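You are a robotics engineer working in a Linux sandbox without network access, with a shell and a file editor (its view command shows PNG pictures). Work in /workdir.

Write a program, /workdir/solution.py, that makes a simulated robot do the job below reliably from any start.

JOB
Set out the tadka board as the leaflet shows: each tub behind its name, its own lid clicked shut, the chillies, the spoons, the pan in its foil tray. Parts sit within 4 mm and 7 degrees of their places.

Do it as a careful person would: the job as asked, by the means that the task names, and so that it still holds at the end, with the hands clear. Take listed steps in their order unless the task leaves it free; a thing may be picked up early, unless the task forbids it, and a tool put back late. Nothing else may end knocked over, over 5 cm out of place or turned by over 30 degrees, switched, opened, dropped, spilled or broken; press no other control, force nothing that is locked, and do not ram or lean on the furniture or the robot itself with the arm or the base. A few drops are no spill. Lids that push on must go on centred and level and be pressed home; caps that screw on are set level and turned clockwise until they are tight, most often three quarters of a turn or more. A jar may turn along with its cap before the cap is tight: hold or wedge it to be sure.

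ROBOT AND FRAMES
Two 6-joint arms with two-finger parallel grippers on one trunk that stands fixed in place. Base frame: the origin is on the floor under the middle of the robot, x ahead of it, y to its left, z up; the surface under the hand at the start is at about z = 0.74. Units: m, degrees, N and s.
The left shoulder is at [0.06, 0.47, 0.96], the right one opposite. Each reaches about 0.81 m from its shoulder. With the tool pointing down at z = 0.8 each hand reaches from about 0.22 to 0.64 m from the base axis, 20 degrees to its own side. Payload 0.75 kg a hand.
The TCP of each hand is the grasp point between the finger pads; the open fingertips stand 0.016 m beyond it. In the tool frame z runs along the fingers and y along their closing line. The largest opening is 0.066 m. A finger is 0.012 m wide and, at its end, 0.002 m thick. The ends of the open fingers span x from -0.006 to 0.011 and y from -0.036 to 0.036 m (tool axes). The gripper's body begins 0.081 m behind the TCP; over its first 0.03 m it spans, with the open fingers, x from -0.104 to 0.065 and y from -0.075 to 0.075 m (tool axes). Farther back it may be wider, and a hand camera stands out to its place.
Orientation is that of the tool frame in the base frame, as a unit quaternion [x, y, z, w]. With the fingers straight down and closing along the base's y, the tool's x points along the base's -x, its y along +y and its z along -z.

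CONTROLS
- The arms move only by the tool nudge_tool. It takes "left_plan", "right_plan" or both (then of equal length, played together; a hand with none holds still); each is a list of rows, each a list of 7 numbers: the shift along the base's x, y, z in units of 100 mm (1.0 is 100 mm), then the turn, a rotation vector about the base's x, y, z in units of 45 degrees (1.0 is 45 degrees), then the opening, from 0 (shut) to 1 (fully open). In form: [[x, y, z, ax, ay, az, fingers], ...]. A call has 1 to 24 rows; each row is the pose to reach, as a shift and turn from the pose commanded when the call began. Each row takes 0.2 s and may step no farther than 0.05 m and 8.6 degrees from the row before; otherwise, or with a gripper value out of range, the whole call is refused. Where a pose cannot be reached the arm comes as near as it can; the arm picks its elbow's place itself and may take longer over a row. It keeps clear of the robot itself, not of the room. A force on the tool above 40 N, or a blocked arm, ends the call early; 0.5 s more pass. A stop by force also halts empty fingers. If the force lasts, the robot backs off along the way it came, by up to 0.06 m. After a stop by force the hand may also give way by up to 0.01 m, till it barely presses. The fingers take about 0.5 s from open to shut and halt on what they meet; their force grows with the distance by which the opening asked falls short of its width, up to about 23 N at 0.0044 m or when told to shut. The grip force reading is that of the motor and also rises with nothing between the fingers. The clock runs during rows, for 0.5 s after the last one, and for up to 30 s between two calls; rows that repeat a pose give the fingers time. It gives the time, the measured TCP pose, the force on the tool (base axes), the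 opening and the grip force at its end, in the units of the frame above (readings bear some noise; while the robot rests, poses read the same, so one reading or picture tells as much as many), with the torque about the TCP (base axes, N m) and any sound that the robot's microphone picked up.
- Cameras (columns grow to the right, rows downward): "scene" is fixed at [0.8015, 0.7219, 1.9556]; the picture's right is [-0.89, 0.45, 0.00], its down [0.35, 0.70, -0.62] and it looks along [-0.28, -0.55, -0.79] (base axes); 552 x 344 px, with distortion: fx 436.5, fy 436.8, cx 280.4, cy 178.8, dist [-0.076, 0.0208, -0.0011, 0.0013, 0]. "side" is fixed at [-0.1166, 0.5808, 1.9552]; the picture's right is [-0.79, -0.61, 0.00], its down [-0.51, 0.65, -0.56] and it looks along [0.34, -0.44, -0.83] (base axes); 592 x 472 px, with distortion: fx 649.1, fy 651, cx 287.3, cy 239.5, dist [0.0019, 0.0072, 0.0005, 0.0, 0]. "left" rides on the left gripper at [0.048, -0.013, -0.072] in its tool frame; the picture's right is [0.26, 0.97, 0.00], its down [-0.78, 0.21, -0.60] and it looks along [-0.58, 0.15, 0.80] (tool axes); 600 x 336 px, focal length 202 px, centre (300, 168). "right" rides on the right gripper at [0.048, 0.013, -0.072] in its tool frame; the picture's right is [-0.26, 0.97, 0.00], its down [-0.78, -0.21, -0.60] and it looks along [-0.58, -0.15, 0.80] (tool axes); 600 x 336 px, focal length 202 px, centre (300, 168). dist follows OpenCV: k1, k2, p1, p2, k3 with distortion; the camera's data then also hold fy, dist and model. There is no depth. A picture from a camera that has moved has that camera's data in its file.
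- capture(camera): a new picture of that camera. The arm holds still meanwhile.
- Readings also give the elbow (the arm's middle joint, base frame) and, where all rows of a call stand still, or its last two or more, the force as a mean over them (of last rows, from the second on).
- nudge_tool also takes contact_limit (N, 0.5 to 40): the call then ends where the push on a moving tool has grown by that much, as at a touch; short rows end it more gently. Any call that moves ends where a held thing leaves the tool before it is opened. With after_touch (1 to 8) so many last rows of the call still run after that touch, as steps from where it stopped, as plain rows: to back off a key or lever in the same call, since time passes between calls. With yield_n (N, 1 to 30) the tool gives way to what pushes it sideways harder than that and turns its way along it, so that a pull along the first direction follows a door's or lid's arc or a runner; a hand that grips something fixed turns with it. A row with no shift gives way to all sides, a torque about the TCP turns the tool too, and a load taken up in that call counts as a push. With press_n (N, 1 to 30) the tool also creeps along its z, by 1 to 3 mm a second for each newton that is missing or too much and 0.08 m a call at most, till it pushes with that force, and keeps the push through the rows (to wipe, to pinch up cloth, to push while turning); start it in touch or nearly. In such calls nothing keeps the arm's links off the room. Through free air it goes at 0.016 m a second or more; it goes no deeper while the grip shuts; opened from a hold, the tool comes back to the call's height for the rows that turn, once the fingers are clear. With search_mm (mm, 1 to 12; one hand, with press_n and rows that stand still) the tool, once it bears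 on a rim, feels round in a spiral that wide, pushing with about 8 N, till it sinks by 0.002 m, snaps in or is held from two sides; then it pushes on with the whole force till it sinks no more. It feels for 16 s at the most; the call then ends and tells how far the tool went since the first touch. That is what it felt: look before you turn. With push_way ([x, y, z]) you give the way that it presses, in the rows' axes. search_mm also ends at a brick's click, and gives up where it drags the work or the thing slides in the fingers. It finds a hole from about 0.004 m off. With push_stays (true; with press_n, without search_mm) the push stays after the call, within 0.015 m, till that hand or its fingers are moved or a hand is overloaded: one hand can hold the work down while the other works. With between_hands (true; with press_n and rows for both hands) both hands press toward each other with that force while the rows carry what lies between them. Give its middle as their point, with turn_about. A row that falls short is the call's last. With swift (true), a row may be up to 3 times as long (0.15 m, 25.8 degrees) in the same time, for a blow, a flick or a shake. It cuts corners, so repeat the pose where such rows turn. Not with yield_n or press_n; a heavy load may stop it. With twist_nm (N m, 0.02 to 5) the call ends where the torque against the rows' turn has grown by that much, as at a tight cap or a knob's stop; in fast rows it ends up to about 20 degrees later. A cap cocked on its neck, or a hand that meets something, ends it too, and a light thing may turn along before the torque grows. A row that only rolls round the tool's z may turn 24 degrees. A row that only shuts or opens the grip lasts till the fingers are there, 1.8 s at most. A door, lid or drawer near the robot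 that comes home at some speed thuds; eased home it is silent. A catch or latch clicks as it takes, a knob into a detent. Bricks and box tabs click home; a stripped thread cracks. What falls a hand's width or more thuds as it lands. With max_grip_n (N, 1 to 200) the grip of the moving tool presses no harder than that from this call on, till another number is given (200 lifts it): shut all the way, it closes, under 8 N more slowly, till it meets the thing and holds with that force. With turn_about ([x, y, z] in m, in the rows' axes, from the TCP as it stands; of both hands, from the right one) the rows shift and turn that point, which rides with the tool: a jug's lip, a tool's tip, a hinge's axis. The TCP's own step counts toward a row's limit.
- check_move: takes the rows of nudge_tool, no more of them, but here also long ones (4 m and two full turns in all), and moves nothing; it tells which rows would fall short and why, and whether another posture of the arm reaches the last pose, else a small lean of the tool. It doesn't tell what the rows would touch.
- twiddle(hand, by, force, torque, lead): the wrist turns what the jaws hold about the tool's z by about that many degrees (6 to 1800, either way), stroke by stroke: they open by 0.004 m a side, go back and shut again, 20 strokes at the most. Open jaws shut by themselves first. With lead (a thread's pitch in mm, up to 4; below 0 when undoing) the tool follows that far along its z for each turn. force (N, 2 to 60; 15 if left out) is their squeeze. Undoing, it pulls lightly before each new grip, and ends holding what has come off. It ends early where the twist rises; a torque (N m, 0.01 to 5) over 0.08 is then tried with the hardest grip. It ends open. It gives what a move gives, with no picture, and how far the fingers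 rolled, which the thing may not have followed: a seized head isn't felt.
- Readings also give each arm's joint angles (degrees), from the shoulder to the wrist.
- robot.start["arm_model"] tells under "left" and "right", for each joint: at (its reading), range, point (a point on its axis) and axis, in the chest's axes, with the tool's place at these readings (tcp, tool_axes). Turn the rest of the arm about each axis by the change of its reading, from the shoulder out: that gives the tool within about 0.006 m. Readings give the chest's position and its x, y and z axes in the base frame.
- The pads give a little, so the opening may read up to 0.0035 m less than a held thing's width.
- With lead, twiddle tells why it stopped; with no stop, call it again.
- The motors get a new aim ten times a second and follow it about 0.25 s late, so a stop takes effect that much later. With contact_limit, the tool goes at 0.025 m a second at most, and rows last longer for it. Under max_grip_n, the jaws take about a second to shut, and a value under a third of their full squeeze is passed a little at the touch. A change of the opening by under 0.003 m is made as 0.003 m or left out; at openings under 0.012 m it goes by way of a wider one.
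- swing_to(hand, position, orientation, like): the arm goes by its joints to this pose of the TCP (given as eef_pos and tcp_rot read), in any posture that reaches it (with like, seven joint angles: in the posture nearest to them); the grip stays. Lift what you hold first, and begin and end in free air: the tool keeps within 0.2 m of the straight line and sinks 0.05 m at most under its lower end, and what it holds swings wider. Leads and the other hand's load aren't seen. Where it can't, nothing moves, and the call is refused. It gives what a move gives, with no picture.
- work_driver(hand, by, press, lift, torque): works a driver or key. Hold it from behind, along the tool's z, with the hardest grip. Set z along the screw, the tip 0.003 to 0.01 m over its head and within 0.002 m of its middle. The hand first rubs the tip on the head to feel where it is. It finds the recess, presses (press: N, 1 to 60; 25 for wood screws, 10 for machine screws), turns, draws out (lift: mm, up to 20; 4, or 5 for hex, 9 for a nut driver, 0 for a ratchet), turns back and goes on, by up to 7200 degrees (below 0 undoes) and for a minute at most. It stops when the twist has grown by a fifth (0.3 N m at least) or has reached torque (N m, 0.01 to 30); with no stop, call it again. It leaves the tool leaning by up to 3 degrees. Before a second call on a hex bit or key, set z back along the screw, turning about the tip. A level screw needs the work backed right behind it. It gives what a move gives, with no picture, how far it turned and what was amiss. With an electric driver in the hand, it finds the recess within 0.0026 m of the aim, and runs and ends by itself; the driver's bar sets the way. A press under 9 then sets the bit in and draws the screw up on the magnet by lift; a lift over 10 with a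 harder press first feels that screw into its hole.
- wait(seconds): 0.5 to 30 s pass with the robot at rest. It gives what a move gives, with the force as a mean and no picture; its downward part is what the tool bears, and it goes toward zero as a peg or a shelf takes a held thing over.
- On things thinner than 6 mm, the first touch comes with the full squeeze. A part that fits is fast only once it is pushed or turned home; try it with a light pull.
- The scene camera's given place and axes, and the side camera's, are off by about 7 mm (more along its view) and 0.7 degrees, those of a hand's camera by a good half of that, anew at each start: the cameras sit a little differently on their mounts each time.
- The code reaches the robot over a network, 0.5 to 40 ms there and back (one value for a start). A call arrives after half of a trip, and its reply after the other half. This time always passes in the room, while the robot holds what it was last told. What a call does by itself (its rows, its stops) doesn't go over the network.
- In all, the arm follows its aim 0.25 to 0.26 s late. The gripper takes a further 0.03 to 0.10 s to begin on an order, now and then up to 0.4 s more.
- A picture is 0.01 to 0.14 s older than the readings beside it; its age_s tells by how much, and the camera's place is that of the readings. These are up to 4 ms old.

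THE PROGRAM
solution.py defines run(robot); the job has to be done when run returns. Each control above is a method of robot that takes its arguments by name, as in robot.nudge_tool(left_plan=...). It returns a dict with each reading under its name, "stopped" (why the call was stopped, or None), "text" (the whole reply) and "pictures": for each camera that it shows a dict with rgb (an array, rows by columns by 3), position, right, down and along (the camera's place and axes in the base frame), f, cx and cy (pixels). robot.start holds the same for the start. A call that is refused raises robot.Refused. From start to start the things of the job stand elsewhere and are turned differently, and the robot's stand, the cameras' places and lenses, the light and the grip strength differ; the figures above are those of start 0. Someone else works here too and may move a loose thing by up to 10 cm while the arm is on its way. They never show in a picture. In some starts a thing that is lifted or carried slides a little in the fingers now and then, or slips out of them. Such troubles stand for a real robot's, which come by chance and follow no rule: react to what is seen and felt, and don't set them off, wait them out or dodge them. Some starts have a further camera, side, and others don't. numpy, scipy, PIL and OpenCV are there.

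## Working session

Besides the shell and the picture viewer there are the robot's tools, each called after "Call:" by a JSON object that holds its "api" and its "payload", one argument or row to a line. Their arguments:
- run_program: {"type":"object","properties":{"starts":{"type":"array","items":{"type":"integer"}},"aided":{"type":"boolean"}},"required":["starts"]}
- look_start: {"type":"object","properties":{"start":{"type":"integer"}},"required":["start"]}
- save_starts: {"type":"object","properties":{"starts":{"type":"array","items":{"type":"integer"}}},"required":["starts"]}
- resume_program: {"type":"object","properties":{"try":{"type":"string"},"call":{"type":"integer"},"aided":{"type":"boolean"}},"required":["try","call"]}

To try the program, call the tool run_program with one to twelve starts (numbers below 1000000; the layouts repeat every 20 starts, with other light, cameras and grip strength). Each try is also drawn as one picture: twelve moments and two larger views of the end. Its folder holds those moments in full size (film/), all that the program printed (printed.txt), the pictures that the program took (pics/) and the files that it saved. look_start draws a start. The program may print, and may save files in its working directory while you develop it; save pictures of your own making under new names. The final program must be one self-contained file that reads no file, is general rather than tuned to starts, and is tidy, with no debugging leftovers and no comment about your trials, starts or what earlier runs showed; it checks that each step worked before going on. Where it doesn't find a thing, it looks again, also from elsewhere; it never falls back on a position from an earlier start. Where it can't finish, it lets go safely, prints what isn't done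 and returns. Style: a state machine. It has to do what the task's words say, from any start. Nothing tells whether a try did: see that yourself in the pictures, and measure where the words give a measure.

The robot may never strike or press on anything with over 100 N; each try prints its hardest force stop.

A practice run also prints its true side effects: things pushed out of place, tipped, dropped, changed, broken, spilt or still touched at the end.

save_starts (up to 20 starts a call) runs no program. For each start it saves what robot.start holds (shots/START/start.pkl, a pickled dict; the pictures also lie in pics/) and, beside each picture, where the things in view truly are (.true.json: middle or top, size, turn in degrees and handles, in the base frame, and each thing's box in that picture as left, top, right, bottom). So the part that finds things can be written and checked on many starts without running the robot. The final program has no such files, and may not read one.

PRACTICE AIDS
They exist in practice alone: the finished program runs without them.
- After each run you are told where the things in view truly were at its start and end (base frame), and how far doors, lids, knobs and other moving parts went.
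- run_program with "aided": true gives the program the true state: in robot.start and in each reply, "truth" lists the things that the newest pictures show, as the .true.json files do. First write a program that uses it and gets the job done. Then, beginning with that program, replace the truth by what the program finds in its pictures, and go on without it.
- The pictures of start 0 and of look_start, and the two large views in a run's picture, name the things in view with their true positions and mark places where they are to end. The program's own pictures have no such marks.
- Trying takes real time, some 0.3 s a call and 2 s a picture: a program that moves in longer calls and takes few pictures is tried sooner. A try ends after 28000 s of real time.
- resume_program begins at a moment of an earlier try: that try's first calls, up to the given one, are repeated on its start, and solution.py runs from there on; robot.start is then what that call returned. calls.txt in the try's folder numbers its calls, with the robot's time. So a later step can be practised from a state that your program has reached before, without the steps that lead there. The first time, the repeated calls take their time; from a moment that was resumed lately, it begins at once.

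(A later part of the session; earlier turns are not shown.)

```bash
cd /workdir && cat src/60_job.py
```

```text
# ----------------------------------------------------------------------------------------------
# The job, as a state machine.
# ----------------------------------------------------------------------------------------------
class State(enum.Enum):
    SURVEY = "look over the table, calibrate the arms and find the things"
    BRING_BOARD = "slide the board to where both hands reach it well"
    CHOOSE = "take up the next part of the leaflet"
    FIND = "look for a part that is not where it was thought to be"
    PLAN = "choose the hand, the grasp and the way"
    APPROACH = "go over the part and look at it from close by"
    GRASP = "take the part"
    CARRY = "bring it over its place"
    SET_DOWN = "lower it into its place and let go"
    PRESS = "press a lid till it clicks"
    CHECK = "see that the part sits where it should"
    INSPECT = "look the whole board over"
    RECOVER = "come to a safe stand after a setback"
    FINISH = "take the hands away and report"
    END = "nothing more"


# Places of the right tool (x, y, z, heading, lean) that between them show its half of the table.
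LOOKOUTS = ((0.37, -0.11, 1.00, 20, 10), (0.43, -0.09, 0.94, 80, 15), (0.41, -0.15, 0.93, -20, 30),
            (0.47, -0.11, 0.93, 45, 25), (0.31, -0.33, 0.97, 0, 5), (0.42, -0.33, 0.96, 0, 15),
            (0.54, -0.33, 0.96, 0, 20), (0.51, -0.43, 0.96, 80, 15), (0.51, -0.27, 0.96, -70, 15),
            (0.55, -0.31, 0.96, 140, 5))
PARKED = (0.30, -0.40, 1.05, -20, 0)
PRESS_FORCES, PRESS_GAPE = (10, 16, 22, 28, 34), 20 * MM
NUDGES = np.array([(0, 0), (0, 1.2), (0, -1.2), (0, 2.4), (0, -2.4), (1.6, 0), (-1.6, 0), (0, 3.6), (0, -3.6)]) * MM
MOST_TRIES = 9


def mirrored(hand, x, y, z, heading, lean):
    side = -SIDES[hand]
    return pose((x, side * y, z), tool_rotation(side * heading * DEG, lean * DEG))


class Job:
    def __init__(self, robot):
        self.robot = robot
        self.calibration = Calibration(robot.start)
        self.arms = [Arm(robot, hand, self.calibration) for hand in SIDES]
        self.scene = Scene(self.calibration)
        self.part = self.transfer = self.held = self.taken = None
        self.tries = collections.Counter()

    def run(self):
        state = State.SURVEY
        while state is not State.END:
            try:
                state = getattr(self, state.name.lower())()
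            except (Setback, self.robot.Refused) as setback:
                print(f"Setback on trying to {state.value} ({self.part.name if self.part else 'board'}): {setback}")
                self.tries[State.RECOVER] += 1
                stuck = state is State.FINISH or self.tries[State.RECOVER] > 60
                state = State.END if stuck and state is State.FINISH else State.FINISH if stuck else State.RECOVER

    # Moving and looking -----------------------------------------------------------------------
    def way(self, arm, target):
        carried = [] if self.held is None else [self.part]
        load = apply(self.held, self.part.load) if carried else ()
        solids = self.scene.supports() + self.scene.obstacles(*carried)
        return route(arm, arm.tool, target, solids, max(arm.width, arm.opening), load)

    def travel(self, arm, target):
        way = self.way(arm, target)
        if way is None:
            raise Setback("there is no clear way")
        arm.move(*way, stride=0.035 if self.held is None else 0.025)

    def park(self, *arms):
        for arm in arms:
            target = mirrored(arm.hand, *PARKED)
            if norm(arm.tool[:3, 3] - target[:3, 3]) > 0.03:
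                self.travel(arm, target)

    def take_turn(self, arm):
        """Gives the table to this arm, with its fingers open."""
        self.park(*(other for other in self.arms if other is not arm))
        arm.opening = FULL_OPENING

    def look(self, arm):
        view = arm.view(arm.picture(), arm.q)
        self.scene.watch_board(view)
        return view

    def look_at(self, point, heading, distance=0.2, leans=(20, 35, 5)):
        """A view of the point from as near this heading as the nearer hand can have it: a list of one or none."""
        arm = min(self.arms, key=lambda arm: norm(point - shoulder(arm.hand))) if self.transfer is None else self.transfer.arm
        self.take_turn(arm)
        for turn, lean in itertools.product((0, 20, -20, 40, -40, 60, -60), leans):
            tool = viewpoint(point, heading + turn * DEG, lean * DEG, distance)
            if slack(arm.joints(tool)) > 12 * DEG and self.way(arm, tool):
                self.travel(arm, tool)
                return [self.look(arm)]
        return []

    def overview(self):
        """For a part too large to be seen whole from where it is taken, two views from farther off."""
        point = apply(self.part.place, 0.02 * UP)
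        outward = math.atan2(*(point - shoulder(self.transfer.arm.hand))[1::-1])
        return [view for side in (-1, 1) if self.part.large
                for view in self.look_at(point, outward + side * 45 * DEG, 0.19, (20, 30, 5))]

    def tour(self):
        """Views of the whole table, each time from somewhat other places."""
        self.tries[State.SURVEY] += 1
        offset = 0.03 * min(1, self.tries[State.SURVEY] - 1) * bearings(2.4 * self.tries[State.SURVEY])
        views = []
        for arm in sorted(self.arms, key=lambda arm: -norm(arm.tool[:3, 3] - mirrored(arm.hand, *PARKED)[:3, 3])):
            self.take_turn(arm)
            shots = []
            for lookout in LOOKOUTS:
                tool = shifted(mirrored(arm.hand, *lookout), offset)
                while slack(arm.joints(tool)) < 10 * DEG and tool[0, 3] > 0.3:
                    tool = shifted(tool, 0.01 * unit((shoulder(arm.hand) - tool[:3, 3]) * (1, 1, 0)))
                if self.way(arm, tool):
                    self.travel(arm, tool)
                    shots.append((arm.picture(), arm.q))
            if self.tries[State.SURVEY] == 1:
                arm.calibrate_mount([picture for picture, _ in shots])
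            for shot in shots:
                views.append(arm.view(*shot))
                self.scene.watch_board(views[-1])
        for view in views:
            view.camera = self.calibration.camera(view.hand, view.q)
        return views

    # Holding a part ---------------------------------------------------------------------------
    def holds(self):
        arm, part = self.transfer.arm, self.part
        least, most = max(0.4 * part.girth, part.girth - 6 * MM), min(part.gape - 4 * MM, part.girth + 9 * MM)
        return arm.opening == part.shut and least < arm.width < most

    def way_in(self, nudge=(0.0, 0.0)):
        """The tool's poses and pushes on the held part's way into its target."""
        if not self.holds():
            raise Setback("it has slipped out")
        target = self.scene.board.place @ shifted(self.transfer.target, (*nudge, 0))
        stages, pushes = zip(*self.part.way_in(apply(inverse(self.held), FINGERTIP)))
        return target @ np.array(stages) @ inverse(self.held), np.array(pushes) @ target[:3, :3].T

    def above(self, nudge=(0.0, 0.0)):
        return self.way_in(nudge)[0][0]

    def see_held(self, lifted=True):
        """Looks how the part lies in the fingers now."""
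        arm, part = self.transfer.arm, self.part
        part.place = arm.tool @ self.held
        view = self.look(arm)
        if not part.seen_in_hand:
            return
        tool, tip = arm.tool, apply(arm.tool, FINGERTIP)
        axes = np.kron(np.eye(2), tool[:3, :3])
        slide = axes @ spread(np.array([1.2, 4, 1.2]) * DEG, np.array([3, 0.6, 3]) * MM) @ axes.T
        leeway = slide if lifted else spread(0.5 * DEG, np.array([2, 2, 0.5]) * MM)
        leeway[2, 2] += (np.ptp(part.swivels) * DEG / 15) ** 2
        fit = max((fit_outline([view], part.shape, spun(tool @ self.taken, turn * DEG, tip), leeway, tip, 20, tries=3)
                   for turn in ((0,) if lifted else part.swivels)), key=lambda fit: fit.merit)
        if fit.share > 0.6 and fit.seen > 12:
            self.held = inverse(tool) @ fit.place
            if isinstance(part, Tub):
                turn = part.label_turn(fit.place, [view], [])
                if part.legible and abs(turn) < 25 * DEG:
                    self.held = self.held @ pose(rotation=rot_z(turn))

    def lower(self, nudge):
        """Lowers the part till it is in or stands on something; gives its height over its target."""
        arm = self.transfer.arm
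        tools, pushes = self.way_in(nudge)
        for tool, push in zip(tools[1:], pushes[1:]):
            arm.move(tool, stride=0.007, free=False, push=push)
            if arm.tool[2, 3] - tool[2, 3] > 8 * MM:
                break
        return arm.tool[2, 3] - tools[-1][2, 3] + self.part.drop

    def let_go(self, arm, gape):
        arm.set_opening(gape, rows=2)
        self.held = None
        self.calibration.loosen_board(0.5 * MM)
        arm.move(backed(arm.tool, 0.015), backed(arm.tool, STANDOFF), stride=0.02)

    # The states -------------------------------------------------------------------------------
    def survey(self):
        views = self.tour()
        if self.scene.board.place is None:
            return State.SURVEY if self.tries[State.SURVEY] < 3 else State.FINISH
        self.scene.search_all(views)
        self.scene.fence_off()
        return State.CHOOSE

    def bring_board(self):
        self.tries[State.BRING_BOARD] += 1
        board, planner = self.scene.board, BoardPlanner(self.scene, self.arms)
        way = planner.way()
        grips = way and planner.grips(way)
        if not grips:
            self.tries[State.BRING_BOARD] = MOST_TRIES
            return State.CHOOSE
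        grasps, way = grips
        self.take_turn(self.arms[0])
        for arm, grasp in zip(self.arms, grasps):
            arm.opening = FULL_OPENING
            self.travel(arm, backed(board.place @ grasp, STANDOFF))
            self.look(arm)
        if norm(twist_between(way[0], board.place)[3:]) > 8 * MM:
            return State.CHOOSE
        for arm, grasp in zip(self.arms, grasps):
            arm.set_opening(board.gape)
            arm.move(board.place @ grasp, stride=0.015, free=False)
            if not arm.settle(board.place @ grasp, 2.5 * MM, 3 * MM, tries=1):
                raise Setback("the fingers did not get round its wall")
        for arm in self.arms:
            arm.set_opening(0.0, rows=2, max_grip_n=30)
            if arm.width < 3 * MM:
                raise Setback("the fingers missed its wall")
        grasps = [inverse(way[0]) @ arm.tool for arm in self.arms]
        move_together(self.arms, [np.array(way[1:]) @ grasp for grasp in grasps])
        for arm in self.arms:
            arm.relax()
        felt = blend(*(arm.tool @ inverse(grasp) for arm, grasp in zip(self.arms, grasps)), 0.5)
        self.calibration.loosen_board(8 * MM, felt)
        self.scene.board_moved(self.calibration.board)
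        for arm in self.arms:
            arm.set_opening(board.gape, rows=2)
        for arm in self.arms:
            self.let_go(arm, board.gape)
            arm.set_opening(FULL_OPENING)
            self.look(arm)
        self.park(*self.arms[1:])
        self.look_at(board.place[:3, 3] + (0, 0.02, 0), -50 * DEG, 0.26)
        return State.CHOOSE

    def open_parts(self):
        """The parts of the leaflet's first unfinished step that can still be done."""
        for step in self.scene.steps:
            parts = [part for part in step if not part.done and self.tries[part] < MOST_TRIES
                     and (part.base is None or part.base.done)]
            if parts:
                return parts
        return []

    def choose(self):
        self.transfer = self.part = None
        for thing in (*self.scene.parts, self.scene.holder):
            if thing.place is None and self.tries[thing, State.FIND] < 3:
                self.part = thing
                return State.FIND
        if self.tries[State.BRING_BOARD] < 5 and not any(part.done for part in self.scene.parts):
            return State.BRING_BOARD
        parts = self.open_parts()
        if not parts:
            return State.INSPECT
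        self.part = min(parts, key=lambda part: self.tries[part, State.PLAN])
        if self.part.place is None:
            self.tries[self.part] = MOST_TRIES
            return State.CHOOSE
        return State.PLAN

    def find(self):
        thing = self.part
        self.tries[thing, State.FIND] += 1
        if thing.last_seen is not None:
            views, area = [], area_round(thing.last_seen, 0.15)
            for heading in (0, 70, -70):
                views += self.look_at(thing.last_seen, heading * DEG, 0.27)
            self.scene.search(thing, views, area)
            thing.last_seen = None
        else:
            self.scene.search_all(self.tour())
        if thing.place is not None:
            self.tries[thing, State.FIND] = 0
        return State.CHOOSE

    def plan(self):
        self.tries[self.part, State.PLAN] += 1
        if self.tries[self.part] >= MOST_TRIES or self.tries[self.part, State.PLAN] > 3 * MOST_TRIES:
            self.tries[self.part] = MOST_TRIES
            return State.CHOOSE
        self.transfer = Planner(self.scene, self.arms, self.part).plan()
        if self.transfer is None:
            raise Setback("no grasp will do")
        return State.APPROACH

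    def approach(self):
        arm, part, scene = self.transfer.arm, self.part, self.scene
        planned = part.place
        views = self.overview()
        self.take_turn(arm)
        self.travel(arm, backed(part.place @ self.transfer.grasp, STANDOFF))
        views.insert(0, self.look(arm))
        if not scene.refit(part, views):
            part.lose()
            return State.CHOOSE
        if not scene.check_neighbours(part, views[0]):
            return State.CHOOSE
        change = twist_between(planned, part.place)
        as_planned = norm(change[3:]) < 8 * MM and norm(change[:3]) < 10 * DEG
        return State.GRASP if as_planned and freedom(arm, part.place @ self.transfer.grasp) else State.PLAN

    def grasp(self):
        arm, part, grasp = self.transfer.arm, self.part, self.transfer.grasp
        self.tries[part] += 1
        tool = part.place @ grasp
        arm.set_opening(part.gape)
        arm.move(backed(tool, 0.022), tool, stride=0.015, free=False)
        blocked = (inverse(tool) @ arm.tool)[2, 3] < -5 * MM
        if blocked or not (arm.settle(tool, 1.6 * MM, 2 * MM, 2) or arm.settle(tool, 3 * MM, 3.5 * MM, 1)):
            raise Setback("the fingers did not get round it")
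        arm.set_opening(part.shut, rows=2, max_grip_n=part.squeeze)
        if not self.holds():
            raise Setback("the fingers missed it")
        off = twist_between(np.eye(4), inverse(arm.tool) @ tool) * (0, 1, 0, 1, 0, 1)
        self.held = self.taken = twisted(inverse(grasp), off, np.zeros(3))
        if len(part.swivels) > 1:
            self.see_held(lifted=False)
            self.taken, part.place = self.held, arm.tool @ self.held
        self.transfer.origin = inverse(self.scene.board.place) @ part.place
        arm.sounds.clear()
        arm.move(raised(tool, 0.02), stride=0.012, free=False)
        return State.CARRY

    def carry(self):
        self.travel(self.transfer.arm, raised(self.above(), 12 * MM))
        return State.SET_DOWN

    def set_down(self):
        arm, part = self.transfer.arm, self.part
        for nudge in NUDGES:
            for _ in range(3):
                self.see_held()
                above = self.above(nudge)
                near = norm(twist_between(arm.tool, above)[3:]) < 3 * MM
                arm.settle(above)
                if near:
                    break
            if self.lower(nudge) < 5.5 * MM:
                part.place = self.scene.board.place @ self.transfer.target
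                self.let_go(arm, part.gape)
                return State.CHECK
            arm.move(above, stride=0.008, free=False)
        raise Setback("it does not go in")

    def press(self):
        arm, lid = self.transfer.arm, self.part
        self.tries[lid] += 1
        top = apply(lid.place, lid.HEIGHT * UP)
        outward = math.atan2(*(top - shoulder(arm.hand))[1::-1])
        turns, leans = np.radians(list(itertools.product((0, 20, -20), (0, 10, 20, 30, 40, 50)))).T
        tools = np.array([pose(top, tool_rotation(outward + turn, lean)) @ pose(-FINGER_EDGES[1])
                          for turn, lean in zip(turns, leans)])
        scores = ease(arm, tools, PRESS_GAPE, [], self.scene.obstacles(lid, lid.base)) * np.exp(-turns ** 2 - leans)
        if not scores.any():
            raise Setback("the fingers can't get at it")
        tool = tools[scores.argmax()]
        arm.opening = PRESS_GAPE
        self.travel(arm, raised(tool, 0.02))
        arm.settle(raised(tool, 6 * MM), 1 * MM, 2 * MM)
        arm.move(raised(tool, -3 * MM), stride=0.006, free=False)
        for force in PRESS_FORCES:
            arm.push_down(tool, force)
            if arm.clicked():
                break
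        arm.move(tool, raised(tool, 0.02), backed(tool, STANDOFF), stride=0.02, free=False)
        self.calibration.loosen_board(1 * MM)
        lid.place = raised(lid.place, -2 * MM * arm.clicked())
        return State.CHECK

    def check(self):
        arm, part, scene = self.transfer.arm, self.part, self.scene
        arm.set_opening(FULL_OPENING)
        views = [self.look(arm)]
        views = self.overview() + views
        if not scene.refit(part, views):
            part.lose()
            return State.CHOOSE
        if isinstance(part, Tub) and not part.legible and scene.on_board(part.place):
            scene.refit(part, views + self.look_at(part.centre, yaw_of(part.place) + math.pi / 2, 0.15, (30, 40, 20)))
        if not part.sits(scene.board.place, strict=self.tries[part] < 3):
            return State.PLAN
        if isinstance(part, Lid) and not arm.clicked():
            return State.PRESS if self.tries[part] < MOST_TRIES else State.CHOOSE
        part.done = True
        return State.CHOOSE

    def inspect(self):
        scene, board = self.scene, self.scene.board.place
        views = []
        for x, y in ((0.074, -0.03), (0.074, 0.06), (-0.073, -0.07), (-0.073, 0.07)):
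            views += self.look_at(apply(board, (x, y, 0.02)), yaw_of(board) + math.pi / 2, 0.2, (30, 45, 15))
        for part in scene.parts:
            if part.done:
                scene.refit(part, views)
        return State.FINISH

    def recover(self):
        part, transfer = self.part, self.transfer
        self.tries[part] += 1
        for arm in self.arms:
            arm.limber_up()
        if self.held is not None:
            if self.holds() and transfer.target is not transfer.origin:
                transfer.target = transfer.origin
                return State.CARRY
            if self.holds():
                self.lower(NUDGES[0])
            part.place, self.held = transfer.arm.tool @ self.held, None
            part.lose()
        for arm in self.arms:
            if arm.tool[2, 3] < 0.9:
                arm.relax()
                self.let_go(arm, min(FULL_OPENING, max(arm.opening, arm.width + 10 * MM)))
        return State.CHOOSE

    def finish(self):
        for arm in self.arms:
            arm.opening = FULL_OPENING
            self.park(arm)
        return State.END


def run(robot):
    job = Job(robot)
    job.run()
    missing = [part.name for step in job.scene.steps for part in step if not part.done]
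    print("Not done: " + ", ".join(missing) if missing else "The tadka board is set out.")
```

```bash
cd /workdir && cat src/26_things.py
```

```text
# ----------------------------------------------------------------------------------------------
# The things. Each has its frame in the middle of its foot, with z up as it stands in its place.
# ----------------------------------------------------------------------------------------------
ALL_ROUND = range(0, 360, 15)
LEANS = (-30, -15, 0, 10, 20, 30, 40)


def rings(*profile, count=48):
    """The cloud of a round body, from pairs of radius and height in mm."""
    around = bearings(np.arange(count) * 2 * math.pi / count)
    return np.vstack([(radius * around + height * UP) * MM for radius, height in profile])


def pod(*stations):
    """A cloud of oval rings across x, from their x, y, half width and half height in mm."""
    angles = np.arange(16) * math.pi / 8
    return np.vstack([np.c_[np.full(16, x), y + wide * np.cos(angles), 6 + high * np.sin(angles)]
                      for x, y, wide, high in stations]) * MM


def solid_round(cloud):
    """The upright cylinder or the box that holds the cloud."""
    low, high = cloud.min(0), cloud.max(0)
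    upright = low[2] == 0 and np.hypot(cloud[:, 0], cloud[:, 1]).max() < high[0] + 0.1 * MM
    return Solid(pose((low + high) / 2 * (1, 1, 0) + low * UP), high - low, upright)


@dataclass
class Grasp:
    """The tool's pose in a thing's frame, and how little that way of taking it is liked."""
    tool: np.ndarray
    cost: float = 0.0


def pinches(point, headings, leans=LEANS, best_lean=15, depth=0.0, cost=0.0):
    """Grasps of a point; lengths are in mm and angles in degrees."""
    return [Grasp(pinch(np.array(point) * MM, heading * DEG, lean * DEG, depth * MM),
                  cost + ((lean - best_lean) / 50) ** 2) for heading in headings for lean in leans]


@dataclass
class Rest:
    """A way to lie: the pose over a point of the support, the yaws to try, and the likely supports."""
    attitude: np.ndarray
    yaws: int
    heights: tuple = (MAT_TOP, TABLE, BOARD_TOP)
    period: float = 2 * math.pi
    hidden: float = -1.0


class Thing:
    """Something to be seen and kept clear of. `place` is its pose, or None while that is unknown."""
    clouds = ()                                 # its convex pieces
    paint, step, spacing = PLAIN, EITHER, 3 * MM
    rests = (Rest(np.eye(4), 1),)
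    typical_eye = UP                            # whence its outline is typical
    grain = 4 * MM                              # the step of a search for it
    leeway = spread([0, 0, 8 * DEG], [4 * MM, 4 * MM, 1.5 * MM])
    least_share = 0.5
    grasps = ()
    seats = ()                                  # ways in which it may sit in its place, in the board's frame

    def __init__(self, name):
        self.tools = np.array([grasp.tool for grasp in self.grasps])
        self.liking = np.exp([-grasp.cost for grasp in self.grasps])
        self.name, self.place, self.last_seen = name, None, None
        self.body = [solid_round(cloud) for cloud in self.clouds]
        self.points = np.vstack(self.clouds)
        low, high = self.points.min(0), self.points.max(0)
        self.middle, self.reach = (low + high) / 2, norm(high - low) / 2

    @property
    def centre(self):
        return apply(self.place, self.middle)

    def shape(self, eye):
        return Outline(self.paint).silhouette(self.clouds, eye, self.spacing, self.step)

    def accepts(self, fit):
        return fit.matched > self.least_share * (fit.seen + 10) and fit.painted > 0.35

    def solids(self):
        return [] if self.place is None else [solid.placed(self.place) for solid in self.body]

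    def lose(self):
        if self.place is not None:
            self.place, self.last_seen = None, self.centre


class Board(Thing):
    """It is taken by the walls between its holes and its edges."""
    clouds = (lattice((-145, 145), (-130, 130), (-26, 0)), lattice((-135.4, -10.8), (11, 93), (0, 6.2)),
              lattice((-135.3, -10.9), (103, 124.8), (0, 36)))
    rests = (Rest(np.eye(4), 60, (BOARD_TOP,)),)
    grain = 10 * MM
    leeway = spread([3 * DEG, 3 * DEG, 5 * DEG], 10 * MM)
    least_share = 0.6
    grasps = [grasp for point, heading in (((-140.5, -60, -7), 90), ((-73, -126.5, -7), 0),
                                           *(((138.7, y, -7), 90) for y in (-68, 12, 92)),
                                           *(((x, 122.2, -7), 0) for x in (38, 110)))
              for grasp in pinches(point, (heading, heading + 180))]
    gape = 30 * MM

    def shape(self, eye):
        return board_shape(eye)


class Mat(Thing):
    clouds = (lattice((-160, 160), (-125, 125), (0, 9)),)
    rests = (Rest(np.eye(4), 120, (TABLE,), math.pi),)

    def shape(self, eye):
        return Outline(PALE).rectangle(-0.16, 0.16, -0.125, 0.125, 9 * MM, 8 * MM)


class Holder(Thing):
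    clouds = (lattice((-75, 75), (-13, 13), (0, 36)),)
    rests = (Rest(np.eye(4), 60, (MAT_TOP, TABLE), math.pi),)

    def shape(self, eye):
        outline = Outline(PALE).rectangle(-0.075, 0.075, -0.013, 0.013, 36 * MM, self.spacing)
        foot = Outline().rectangle(-0.075, 0.075, -0.013, 0.013, 0, self.spacing)
        facing = ((foot.points - eye) * foot.inward).sum(1) > 0.01
        return outline.add(foot.points[facing], foot.along[facing], foot.inward[facing])


class Part(Thing):
    """A thing that goes on the board: `goal` is its place in the board's frame, `base` what it needs there."""
    girth, gape, squeeze = 0.0, 0.0, 12.0       # its width in the grip, the opening round it, the force
    shut = 0.0                                  # the opening asked for in holding it
    socket = HOLE_DEPTH                         # how deep it goes into its place
    drop = -2 * MM                              # how far above its place the hand aims to let go
    swivels = (0,)                              # by how many degrees the shutting fingers may turn it
    any_yaw = large = False
    seen_in_hand = True                         # whether the camera can tell how it lies in the fingers
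    tolerance = 2.6 * MM

    def __init__(self, name, goal, base=None):
        super().__init__(name)
        self.goal, self.base = goal, base
        self.load = self.points[::1 + len(self.points) // 70]
        self.done = False

    def way_in(self, grip):
        """Poses and pushes, in the frame of its place, from just above that down into it; it is held at the grip."""
        heights = np.linspace(self.socket + 4 * MM, self.drop, 1 + math.ceil((self.socket - self.drop) / (11 * MM)))
        return [(pose(height * UP), NO_PUSH) for height in heights]

    def miss(self, board):
        """How far it is from its goal: sideways, upward and by turn."""
        twist = twist_between(self.goal, inverse(board) @ self.place)
        return norm(twist[3:5]), twist[5], tilt_of(self.place) if self.any_yaw else norm(twist[:3])

    def sits(self, board, strict):
        sideways, upward, turn = self.miss(board)
        return (sideways < (self.tolerance if strict else 3.9 * MM) and abs(upward) < 4 * MM
                and turn < (4.5 if strict else 6.8) * DEG)


class RoundPart(Part):
    typical_eye = np.array([0.13, 0.0, 0.2])
    leeway = spread(0, [4 * MM, 4 * MM, 1.5 * MM])
    any_yaw = True


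class Tub(RoundPart):
    """Its label faces -y. `legible` tells whether the last look showed the label."""
    clouds = (rings((18.6, 0), (20.1, 0.7), (20.75, 2.3), (20.75, 47.7)),)
    AROUND = bearings((np.arange(360) + 90.5) * DEG)
    WALL = 20.75 * MM * AROUND + (8 + 0.5 * np.arange(72))[:, None, None] * MM * UP
    step = RISES
    least_share = 0.42
    grasps = [grasp for heading in ALL_ROUND
              for grasp in pinches((0, 0, 31), [heading], LEANS, 25, 6, wrap((heading - 90) * DEG) ** 2 / 6)]
    girth, gape, squeeze = 41 * MM, 52 * MM, 30.0
    any_yaw = legible = False
    tolerance = 3.5 * MM

    def __init__(self, colour):
        super().__init__(f"{SPICES[colour]} tub", pose((*WELLS[colour], -HOLE_DEPTH)))
        self.colour, self.paint = colour, PAINTS[colour]

    def sits(self, board, strict):
        return super().sits(board, strict) and (self.legible or not strict)

    def pattern(self):
        """How the points of the wall are meant to look: 1 for white, 0 for colour or ink."""
        ink = np.zeros((90, 600), np.uint8)
        cv2.putText(ink, SPICES[self.colour].upper(), (10, 70), cv2.FONT_HERSHEY_SIMPLEX, 2, 255, 8)
        x, y, wide, high = cv2.boundingRect(ink)
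        half = round(32 * high / wide)
        name = cv2.resize(ink[y:y + high, x:x + wide], (100, 2 * half), interpolation=cv2.INTER_AREA)
        pattern = np.full(self.WALL.shape[:2], float(self.colour == "white"))
        pattern[21:51, 123:237] = 1
        pattern[36 - half:36 + half, 130:230] -= name[::-1] / 255
        return pattern

    def label_scores(self, place, view, solids):
        """For each degree of turn, how much the view speaks for the label lying there, or against it."""
        def soften(image, wide, high):
            return gaussian_filter(image, (2 * high, 2.76 * wide), mode=("nearest", "wrap"))

        wall, pattern = apply(place, self.WALL), self.pattern()
        sight = view.eye - wall[36]
        facing = (unit(sight) * (self.AROUND @ place[:3, :3].T)).sum(1)
        pixel, squarest = norm(sight[0]) / view.focal / MM, max(0.2, facing.max())
        weights = view.sees(wall.reshape(-1, 3), solids, 0.0).reshape(pattern.shape)
        weights = weights * np.maximum(0, facing - 0.3 * squarest) * 0.18 / max(pixel, 0.5) ** 2
        level = np.log(view.sample(view.rgb, view.project(wall)).min(2) + 14)
        detail = np.clip(level - soften(level * weights, 4, 4) / (soften(weights, 4, 4) + 1e-8), -0.6, 0.6)
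        model = 0.55 * (soften(pattern, 0.7 * pixel, 0.7 * pixel / squarest) - soften(pattern, 4, 4))
        gains, costs = np.fft.rfft(2 * weights * detail), np.fft.rfft(weights)
        shapes, sizes = np.fft.rfft(model).conj(), np.fft.rfft(model ** 2).conj()
        return np.max([np.fft.irfft((gains * np.roll(shapes, rise, 0) - costs * np.roll(sizes, rise, 0)).sum(0))
                       for rise in range(-6, 7, 2)], 0)

    def label_turn(self, place, views, solids):
        """By how much the tub is turned from this place; an unseen label lies where the views don't reach."""
        scores = sum((self.label_scores(place, view, solids) for view in views), np.zeros(360))
        self.legible = scores.max() > 0.7
        if not self.legible:
            scores = gaussian_filter(scores, 25, mode="wrap") + 0.7 * (np.arange(360) == 0)
        return wrap(scores.argmax() * DEG)


class Lid(RoundPart):
    HEIGHT = 12.8 * MM
    SEAT = 38.3 * MM
    clouds = (rings((23.7, 0), (23.7, 11.6), (23.3, 12.4), (22.5, 12.8)),)
    step, spacing = RISES, 2.5 * MM
    grasps = pinches((0, 0, 5.5), ALL_ROUND)
    girth, gape, squeeze = 46.5 * MM, 58 * MM, 30.0
    socket, drop = 9.5 * MM, -1 * MM
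    tolerance = 3.8 * MM

    def __init__(self, tub):
        super().__init__(f"{tub.colour} lid", raised(tub.goal, self.SEAT), tub)
        self.paint = tub.paint


class Chilli(Part):
    """Its tip points along +x. Where there is little room it is taken askew, and may turn in the grip."""
    clouds = (pod((-29.5, 3.4, 1.8, 1.7), (-28, 3.1, 5, 3.8), (-19, 1.1, 7.3, 4.8)),
              pod((-21, 1.2, 6.7, 4.5), (-12, 0.2, 9.6, 5.2), (-6, -0.5, 8.1, 5.2), (-1, -0.7, 5.8, 5)),
              pod((-3, -0.7, 5.8, 5), (8, -0.2, 8, 5), (18, 0.9, 5.3, 4.1), (30, 2.8, 0.9, 0.4)))
    paint, step, spacing = PAINTS["maroon"], RISES, 2.2 * MM
    rests = (Rest(np.eye(4), 24),)
    swivels = range(-54, 55, 9)
    grasps = [grasp for skew in (0, -12, 12, -24, 24, -36, 36)
              for grasp in pinches((-10, 0, 5), (skew, 180 + skew), cost=math.sqrt(abs(skew) / 25))]
    girth, gape, squeeze = 18.2 * MM, 36 * MM, 4.0
    socket, drop = TRAY_TOP - TRAY_FLOOR, 1.5 * MM

    def __init__(self, name, groove):
        super().__init__(name, pose((groove, GROOVE_Y, TRAY_FLOOR), rot_z(math.pi / 2)))


class Spoon(Part):
    """Its hollow faces -y. It is taken by the edges of its handle."""
    spacing = 2.2 * MM
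    typical_eye = np.array([0.0, -1.0, 0.1])
    leeway = spread([1.5 * DEG, 1.5 * DEG, 5 * DEG], [4 * MM, 4 * MM, 1.5 * MM])
    grasps = (pinches((0, 0, 48), [90], (29, 33), 40, 4, 0.3) + pinches((0, 0, 53), [90], (37, 45, 55, 65), 40, 4)
              + pinches((0, 0, 66), [90], (37, 45, 55, 65, 80, 95, 110, 125), 40, 4, 0.15))
    girth, gape, squeeze = 10 * MM, 19 * MM, 30.0
    socket, drop = RAIL_TOP - SLOT_FLOOR, -1 * MM
    tolerance = 3.5 * MM

    def __init__(self, name, slot, length, radius, depth):
        self.bowl = pose((0, -0.7 * MM, (length - radius) * MM), rot_x(-math.pi / 2))
        self.radius = radius * MM
        cap = rings(*[(radius * math.cos(a), depth * math.sin(a)) for a in np.arange(5) * 21 * DEG], count=24)
        handle = [lattice((-half, half), (-1, 1), [z])
                  for half, z in ((5.8, 0), (6, 33), (4.2, length - 2 * radius + 1))]
        self.clouds = (np.vstack(handle), apply(self.bowl, cap))
        standing = Rest(pose((0, 0, 4 * MM), rot_z(math.pi)), 6, (MAT_TOP,), math.pi, hidden=36 * MM)
        face_up = pose((0, 0, 1 * MM), rot_x(math.atan2(depth - 1.7, length - radius) - math.pi / 2))
        face_down = pose((0, 0, 1.7 * MM), rot_z(math.pi) @ rot_x(math.pi / 2))
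        self.rests = (standing, *(Rest(shifted(attitude, [0, -self.bowl[2, 3], 0]), 48)
                                  for attitude in (face_up, face_down)))
        super().__init__(name, pose((slot, SLOT_Y, SLOT_FLOOR)))
        self.body[1] = Solid(self.bowl, np.array([2 * radius, 2 * radius, depth]) * MM, True)

    def shape(self, eye):
        count = round(5 * self.radius / self.spacing) if eye[1] < 0 else 0
        hollow = Outline(Paint(contrast=0.08)).arc((0, 0, 0), self.radius, count, FALLS).placed(self.bowl)
        return hollow.silhouette(self.clouds, eye, self.spacing)

    def miss(self, board):
        """Its turn about the handle is left to the slot."""
        sideways, upward, turn = super().miss(board)
        return sideways, upward, tilt_of(self.place) if turn < 20 * DEG else turn


class Foil(RoundPart):
    """It is taken by its wall, gently."""
    clouds = (rings((60.5, 0), (60.5, 27)),)
    grasps = [Grasp(spun(grasp.tool, turn * DEG, np.zeros(3)), grasp.cost)
              for turn in ALL_ROUND for grasp in pinches((60, 0, 18.5), (-90, 90))]
    girth, gape, squeeze = 2.8 * MM, 24 * MM, 6.0
    shut = 0.7 * MM
    large, seen_in_hand = True, False
    tolerance = 3.3 * MM

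    def __init__(self):
        super().__init__("foil tray", pose((*RECESS, -HOLE_DEPTH)))
        self.seats = [self.goal, raised(self.goal, 10 * MM)]
        self.seats += [self.goal @ self.dipped(low, tilt, shift, 0) for low in bearings(np.arange(8) * 45 * DEG)
                       for tilt, shift in ((6, 0), (10, -10))]

    @staticmethod
    def dipped(low, tilt, shift, height):
        """Its pose with the edge on one side lowest, at this height and this far beyond its place."""
        return twisted(np.eye(4), np.r_[np.cross(UP, low) * tilt * DEG, (low * shift + UP * height) * MM], 0.06 * low)

    def way_in(self, grip):
        """It fits tightly: its far edge goes in first and is pushed against the wall, then it is twisted home."""
        away = -unit(grip * (1, 1, 0))
        entry = ((10, -4, 20, 0), (10, -4, 3, 0), (10, 0, 3, 2), (4, 0, 3, 2), (0, 0, 1, 2))
        return ([(self.dipped(away, tilt, shift, height), force * away) for tilt, shift, height, force in entry]
                + [(pose(height * MM * UP, rot_z(side * 5 * DEG)), side * 1.5 * np.cross(away, UP))
                   for side, height in ((1, 1), (-1, 0), (1, 0), (-1, -1), (0, -2))])

    def sits(self, board, strict):
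        """It can jam in its recess at a small slant."""
        _, upward, tilt = self.miss(board)
        return super().sits(board, strict) and upward < 2.2 * MM and tilt < 2.5 * DEG

    def shape(self, eye):
        outline = Outline(PALE).arc((0, 0, 27.6 * MM), 60.2 * MM, 96)
        toward = math.atan2(eye[1], eye[0])
        outline.arc((0, 0, 5.5 * MM), 59 * MM, 30, middle=toward + math.pi, span=2.4)
        if math.hypot(eye[0], eye[1]) > 0.08:
            outline.arc((0, 0, 0), 59.6 * MM, 16, middle=toward, span=1.3)
        return outline


class Pan(Part):
    """Its handle points along +x."""
    clouds = (rings((47, 0), (53, 8), (53, 37)),
              np.vstack([lattice((70, 146), (-8.2, 8.2), (31, 43)), lattice((70, 146), (-10.2, 10.2), (33, 41))]))
    rests = (Rest(np.eye(4), 36),)
    grain = 6 * MM
    grasps = pinches((80, 0, 35), (0, 180), depth=3)
    girth, gape, squeeze = 21.5 * MM, 36 * MM, 30.0
    socket = 27 * MM
    large = True
    tolerance = 2.3 * MM

    def __init__(self, foil):
        super().__init__("pan", raised(foil.goal, 1 * MM) @ pose(rotation=rot_z(-math.pi / 2)), foil)

    def shape(self, eye):
        rim = Outline().arc((0, 0, 36.7 * MM), 50.4 * MM, 90, FALLS)
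        return rim.silhouette(self.clouds[1:], eye, self.spacing, FALLS)
```

```bash
cd /workdir && cat src/45_scene.py src/50_plan.py
```

```text
TABLE_SOLID = Solid(pose((0.5, 0, 0)), (1.0, 2.0, TABLE))
TRUNK = Solid(pose((0, 0, TABLE)), (0.35, 1.3, 0.095))


class Scene:
    """What is known of the table: the board, the parts in the leaflet's order, and what they came on."""

    def __init__(self, calibration):
        self.calibration = calibration
        self.board, self.holder = Board("tadka board"), Holder("spoon holder")
        self.mats = [Mat("mat of the tubs"), Mat("mat of the pan")]
        self.tubs = [Tub(colour) for colour in WELLS]
        self.lids = [Lid(tub) for tub in self.tubs]
        self.chillies = [Chilli(f"{side} chilli", x) for side, x in zip(("left", "middle", "right"), GROOVES)]
        self.spoons = [Spoon("large spoon", SLOTS[0], 129.7, 20.7, 15.0),
                       Spoon("medium spoon", SLOTS[1], 117.6, 14.4, 10.3),
                       Spoon("small spoon", SLOTS[2], 106.2, 9.0, 6.0)]
        self.foil = Foil()
        self.pan = Pan(self.foil)
        middle_first = self.spoons[1:] + self.spoons[:1]
        self.steps = [self.tubs, self.lids, self.chillies, middle_first, [self.foil], [self.pan]]
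        self.parts = [self.pan, self.foil, *self.tubs, *self.lids, *self.chillies, *self.spoons]
        self.keep_out = [TRUNK]

    def loose_solids(self, *but):
        return [solid for thing in (*self.parts, self.holder) if thing not in but for solid in thing.solids()]

    def obstacles(self, *but):
        return self.loose_solids(*but) + self.board.solids()[2:] + self.keep_out

    def supports(self):
        return [TABLE_SOLID, *self.board.solids()[:1], *(solid for mat in self.mats for solid in mat.solids())]

    def blinds(self, thing):
        """What may hide the thing from a camera."""
        return self.loose_solids(thing) + self.board.solids()[::2]

    def on_board(self, place):
        return self.board.solids()[0].distance(place[:3, 3] * (1, 1, 0) + UP * (BOARD_TOP - 0.01)) < 0

    def board_moved(self, place):
        for part in self.parts:
            if part.place is not None and self.board.place is not None and self.on_board(part.place):
                part.place = place @ inverse(self.board.place) @ part.place
        self.board.place = place

    def watch_board(self, view):
        """Learns what the view tells of the board and the arm; tells whether it showed the board."""
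        calibration, board, solids = self.calibration, self.board, self.loose_solids()
        view.camera, fit = calibration.camera(view.hand, view.q), None
        if board.place is not None:
            doubt = 2 * calibration.doubt(view.hand, view.q) + spread(1 * DEG, 4 * MM)
            fit = fit_outline([view], board.shape, board.place, doubt, view.eye, 30, solids, 3)
            if fit.seen < (60 if fit.share > 0.8 else 120 if fit.share > 0.65 else 200):
                return False
        if fit is None or fit.share <= 0.65:
            fit = find(board, [view], [], TABLE_AREA if fit is None else area_round(board.centre, 0.14))
            if fit is None or fit.seen < 200:
                return False
            calibration.loosen_board(0.1, fit.place)
        calibration.learn(view, fit)
        view.camera = calibration.camera(view.hand, view.q)
        self.board_moved(calibration.board)
        return True

    def note(self, thing, place, views):
        """Records a fitted place; a tub's turn comes from its label, a standing spoon's from its holder."""
        if isinstance(thing, Tub):
            blinds = self.blinds(thing)
            turn = thing.label_turn(place, views_of(thing, place, views, blinds, 8), blinds)
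            place = place @ pose(rotation=rot_z(turn))
            if self.on_board(place):
                self.lids[self.tubs.index(thing)].goal[:2, 3] = (inverse(self.board.place) @ place)[:2, 3]
        elif isinstance(thing, Spoon) and clearance(place[:3, 3], self.holder.solids()) < 5 * MM:
            place = spun(place, wrap(2 * (yaw_of(self.holder.place) - yaw_of(place))) / 2, place[:3, 3])
        thing.place = place

    def search(self, thing, views, area):
        solids = self.board.solids() if thing is self.holder else self.blinds(thing)
        fit = find(thing, views, solids, area)
        if fit is not None:
            self.note(thing, fit.place, views)

    def search_all(self, views):
        """Finds whatever is missing."""
        for part in self.parts:
            if part.place is None:
                self.search(part, views, TABLE_AREA)
        standing = [spoon for spoon in self.spoons if spoon.place is not None and tilt_of(spoon.place) < 20 * DEG]
        for thing, load in ((self.holder, standing), (self.mats[0], self.tubs + self.lids),
                            (self.mats[1], [self.pan, self.foil, *self.chillies, *standing])):
            centres = [part.centre for part in load if part.place is not None and not self.on_board(part.place)]
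            if thing.place is None and centres:
                self.search(thing, views, area_round(np.mean(centres, 0), 0.06))

    def fence_off(self):
        """Keeps the hands out of the space behind the work, where the leaflet leans."""
        back = max(apply(thing.place, thing.points)[:, 0].max()
                   for thing in (self.board, *self.parts) if thing.place is not None)
        self.keep_out = [TRUNK, Solid(pose((back + 0.11, 0, TABLE - 0.02), rot_y(18 * DEG)), (0.1, 0.55, 0.45))]

    def refit(self, thing, views):
        """Fits the thing near its known place, level or else askew; tells whether it is there."""
        solids, on_board = self.blinds(thing), self.on_board(thing.place)
        leeway, slant = thing.leeway.copy(), spread([0.12, 0.12, 0], 5 * MM)
        if on_board:
            leeway[5, 5] = (0.6 * MM) ** 2
        fits = [fit_thing(thing, thing.place, views, solids, 20, leeway + slant * (on_board and thing.large))]
        fits += [fit_thing(thing, self.board.place @ seat, views, solids, 0, leeway + slant)
                 for seat in thing.seats if on_board]
        fit = max(fits, key=lambda fit: fit.merit)
        if fit.share < 0.7 and (on_board or not thing.accepts(fit)):
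            askew = fit_thing(thing, thing.place, views, solids, 20, leeway + slant)
            fit = askew if askew.merit > 1.4 * fit.merit and askew.share > 0.65 else fit
        if not thing.accepts(fit):
            return False
        self.note(thing, fit.place, views)
        return True

    def check_neighbours(self, part, view):
        """Brings the things round a part up to date; tells whether none of them is plainly gone."""
        all_there, level = True, spread([0, 0, 4 * DEG], [4 * MM, 4 * MM, 0])
        for thing in (self.holder, *self.parts):
            if thing is part or thing.place is None or self.on_board(thing.place):
                continue
            if norm(thing.centre - part.centre) < thing.reach + 0.08:
                whole = len(thing.shape(apply(inverse(thing.place), view.eye)))
                fit = fit_thing(thing, thing.place, [view], self.blinds(thing), 14, np.minimum(level, thing.leeway))
                if thing.accepts(fit) and fit.seen > 0.5 * whole:
                    thing.place = fit.place
                elif fit.seen > 0.7 * whole and fit.share < 0.3:
                    thing.lose()
                    all_there = False
        return all_there


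# ----------------------------------------------------------------------------------------------
# Planning: which hand takes a thing by which grasp, and along which way it goes.
# ----------------------------------------------------------------------------------------------
STANDOFF = 0.05


def room_at(tools, points, needs, solids):
    """For each tool pose, the least spare room between these points of the tool and the solids."""
    world = points @ np.swapaxes(tools[:, :3, :3], 1, 2) + tools[:, None, :3, 3]
    low, high = world.min((0, 1)), world.max((0, 1))
    near = [solid for solid in solids
            if norm(np.clip(solid.place[:3, 3], low, high) - solid.place[:3, 3]) < norm(solid.size) + 0.03]
    return (clearance(world, near) - needs).min(1)


def freedom(arm, tools):
    """From 0 (not at all) to 1, how freely the arm reaches these poses and those just above and behind."""
    stages = np.array([tools, backed(tools, STANDOFF), raised(tools, 0.06)])
    least = slack(arm.joints(stages)).min(0)
    return np.minimum(1, least / (25 * DEG)) * (least > LEAST_SLACK) * (tools[..., 2, 2] < -0.35)


def ease(arm, tools, gape, supports, obstacles, wanted=True):
    """From 0 (impossible) to 1, how easily the arm takes or leaves something at each of these poses."""
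    scores = freedom(arm, tools) * wanted
    able = np.flatnonzero(scores)
    if len(able):
        tools, gripper = tools[able], gripper_points(gape)
        room = np.min([room_at(stage, *gripper, obstacles) for stage in (tools, backed(tools, 0.02), raised(tools, 0.03))]
                      + [room_at(backed(tools, STANDOFF), *gripper_points(FULL_OPENING), obstacles)], 0)
        clear = (room > 0) & (room_at(tools, *gripper, supports) > 0)
        scores[able] *= clear * np.minimum(1, 0.3 + room / (10 * MM))
    return scores


def route(arm, start, target, solids, width, load=()):
    """The corners of the lowest clear way to the target, or None. load: points that the tool carries."""
    points, needs = gripper_points(width)
    points, needs = np.vstack([points, *load]), np.r_[needs, np.full(len(load), 2 * MM)]
    for height in min(start[2, 3], target[2, 3]) + np.arange(0, 0.25, 0.01):
        first, last = (raised(tool, max(0.0, height - tool[2, 3])) for tool in (start, target))
        middle = between(arm.hand, first, last, 0.5)
        outward = unit((middle[:3, 3] - shoulder(arm.hand)) * (1, 1, 0))
        for detour in [[]] + [[shifted(middle, outward * step)] for step in (0.05, -0.05, 0.1, -0.1, 0.16, -0.16)]:
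            corners = [start, first, *detour, last, target]
            if arm.can_follow(steps_along(arm.hand, corners, 0.03)):
                level = np.array([first, *steps_along(arm.hand, corners[1:-1], 0.02)])
                if room_at(level, points, needs, solids).min() > 7 * MM:
                    return [corner for before, corner in zip(corners, corners[1:])
                            if norm(twist_between(before, corner)) > 2 * MM] or [target]
                break
    return None


def viewpoint(point, heading, lean, distance):
    """The tool's pose from which the camera sees the point just below the fingertips."""
    rotation = tool_rotation(heading, lean)
    return pose(point - rotation @ (CAMERA + distance * rot_y(-22 * DEG) @ UP), rotation)


@dataclass
class Transfer:
    """One hand's way with a part, between two places that are given in the board's frame."""
    arm: Arm
    grasp: np.ndarray
    origin: np.ndarray
    target: np.ndarray


class Planner:
    """Finds the easiest way for a part to its goal, by way of another place if one grasp won't do."""
    GOOD = 0.25

    def __init__(self, scene, arms, part):
        self.scene, self.arms, self.part = scene, arms, part
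        self.supports, self.obstacles = scene.supports(), scene.obstacles(part, part.base)

    def eases(self, place, wanted=(True, True)):
        return np.array([ease(arm, place @ self.part.tools, self.part.gape, self.supports, self.obstacles, want)
                         for arm, want in zip(self.arms, wanted)])

    def joined(self, first, second):
        return np.minimum(first, second) ** 0.7 * np.maximum(first, second) ** 0.3 * self.part.liking

    def turns_of(self, place, count):
        return [spun(place, k * 2 * math.pi / count, apply(place, self.part.middle)) for k in range(count)]

    def goals(self):
        goal = self.scene.board.place @ self.part.goal
        return self.turns_of(goal, 8) if self.part.any_yaw else [goal]

    def stations(self):
        """Places where the part could be set down to take it anew."""
        part = self.part
        if isinstance(part, RoundPart):
            return self.turns_of(part.place, 12)[1:] + (self.turns_of(self.goals()[0], 12) if not part.any_yaw else [])
        rest = min(part.rests, key=lambda rest: norm(rest.attitude[2, :3] - part.place[2, :3]))
        if rest.hidden > 0:
            return []
        places = [pose(apply(mat.place, (x, y, 9 * MM))) @ rest.attitude for mat in self.scene.mats
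                  if mat.place is not None for x in np.arange(-2, 3) * 0.045 for y in np.arange(-2, 3) * 0.03]
        return [place for spot in places if clearance(apply(spot, part.middle), self.obstacles) > 0.03
                for place in self.turns_of(spot, 12) if self.has_room(place)]

    def has_room(self, place):
        points = apply(place, self.part.load)
        under = points * (1, 1, 0) + UP * (MAT_TOP - 1 * MM)
        return clearance(points, self.obstacles).min() > 12 * MM and clearance(under, self.supports[2:]).max() < 0

    def options(self):
        """Pairs of a target and how well each arm's grasps serve on the way by it."""
        here = self.eases(self.part.place)
        liked = here * self.part.liking
        wanted = liked > 0.5 * liked.max() if self.part.any_yaw else here > 0
        options = [(goal, self.joined(here, self.eases(goal, wanted))) for goal in self.goals()]
        if max(scores.max() for _, scores in options) < self.GOOD:
            ends = np.max([self.eases(goal) for goal in self.goals()], 0)
            for station in self.stations():
                there = self.eases(station, (here > 0) | (ends > 0))
                options.append((station, 0.5 * np.minimum(self.joined(here, there), self.joined(there, ends).max())))
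        return options

    def plan(self):
        options, part = self.options(), self.part
        scores = np.array([scores for _, scores in options])
        for flat in np.argsort(-scores, axis=None)[:30]:
            option, hand, grasp = np.unravel_index(flat, scores.shape)
            arm, tool, target = self.arms[hand], part.tools[grasp], options[option][0]
            if scores.flat[flat] > 0 and route(arm, part.place @ tool, target @ tool, self.supports + self.obstacles,
                                               part.girth, apply(inverse(tool), part.load)):
                to_board = inverse(self.scene.board.place)
                return Transfer(arm, tool, to_board @ part.place, to_board @ target)
        return None
```

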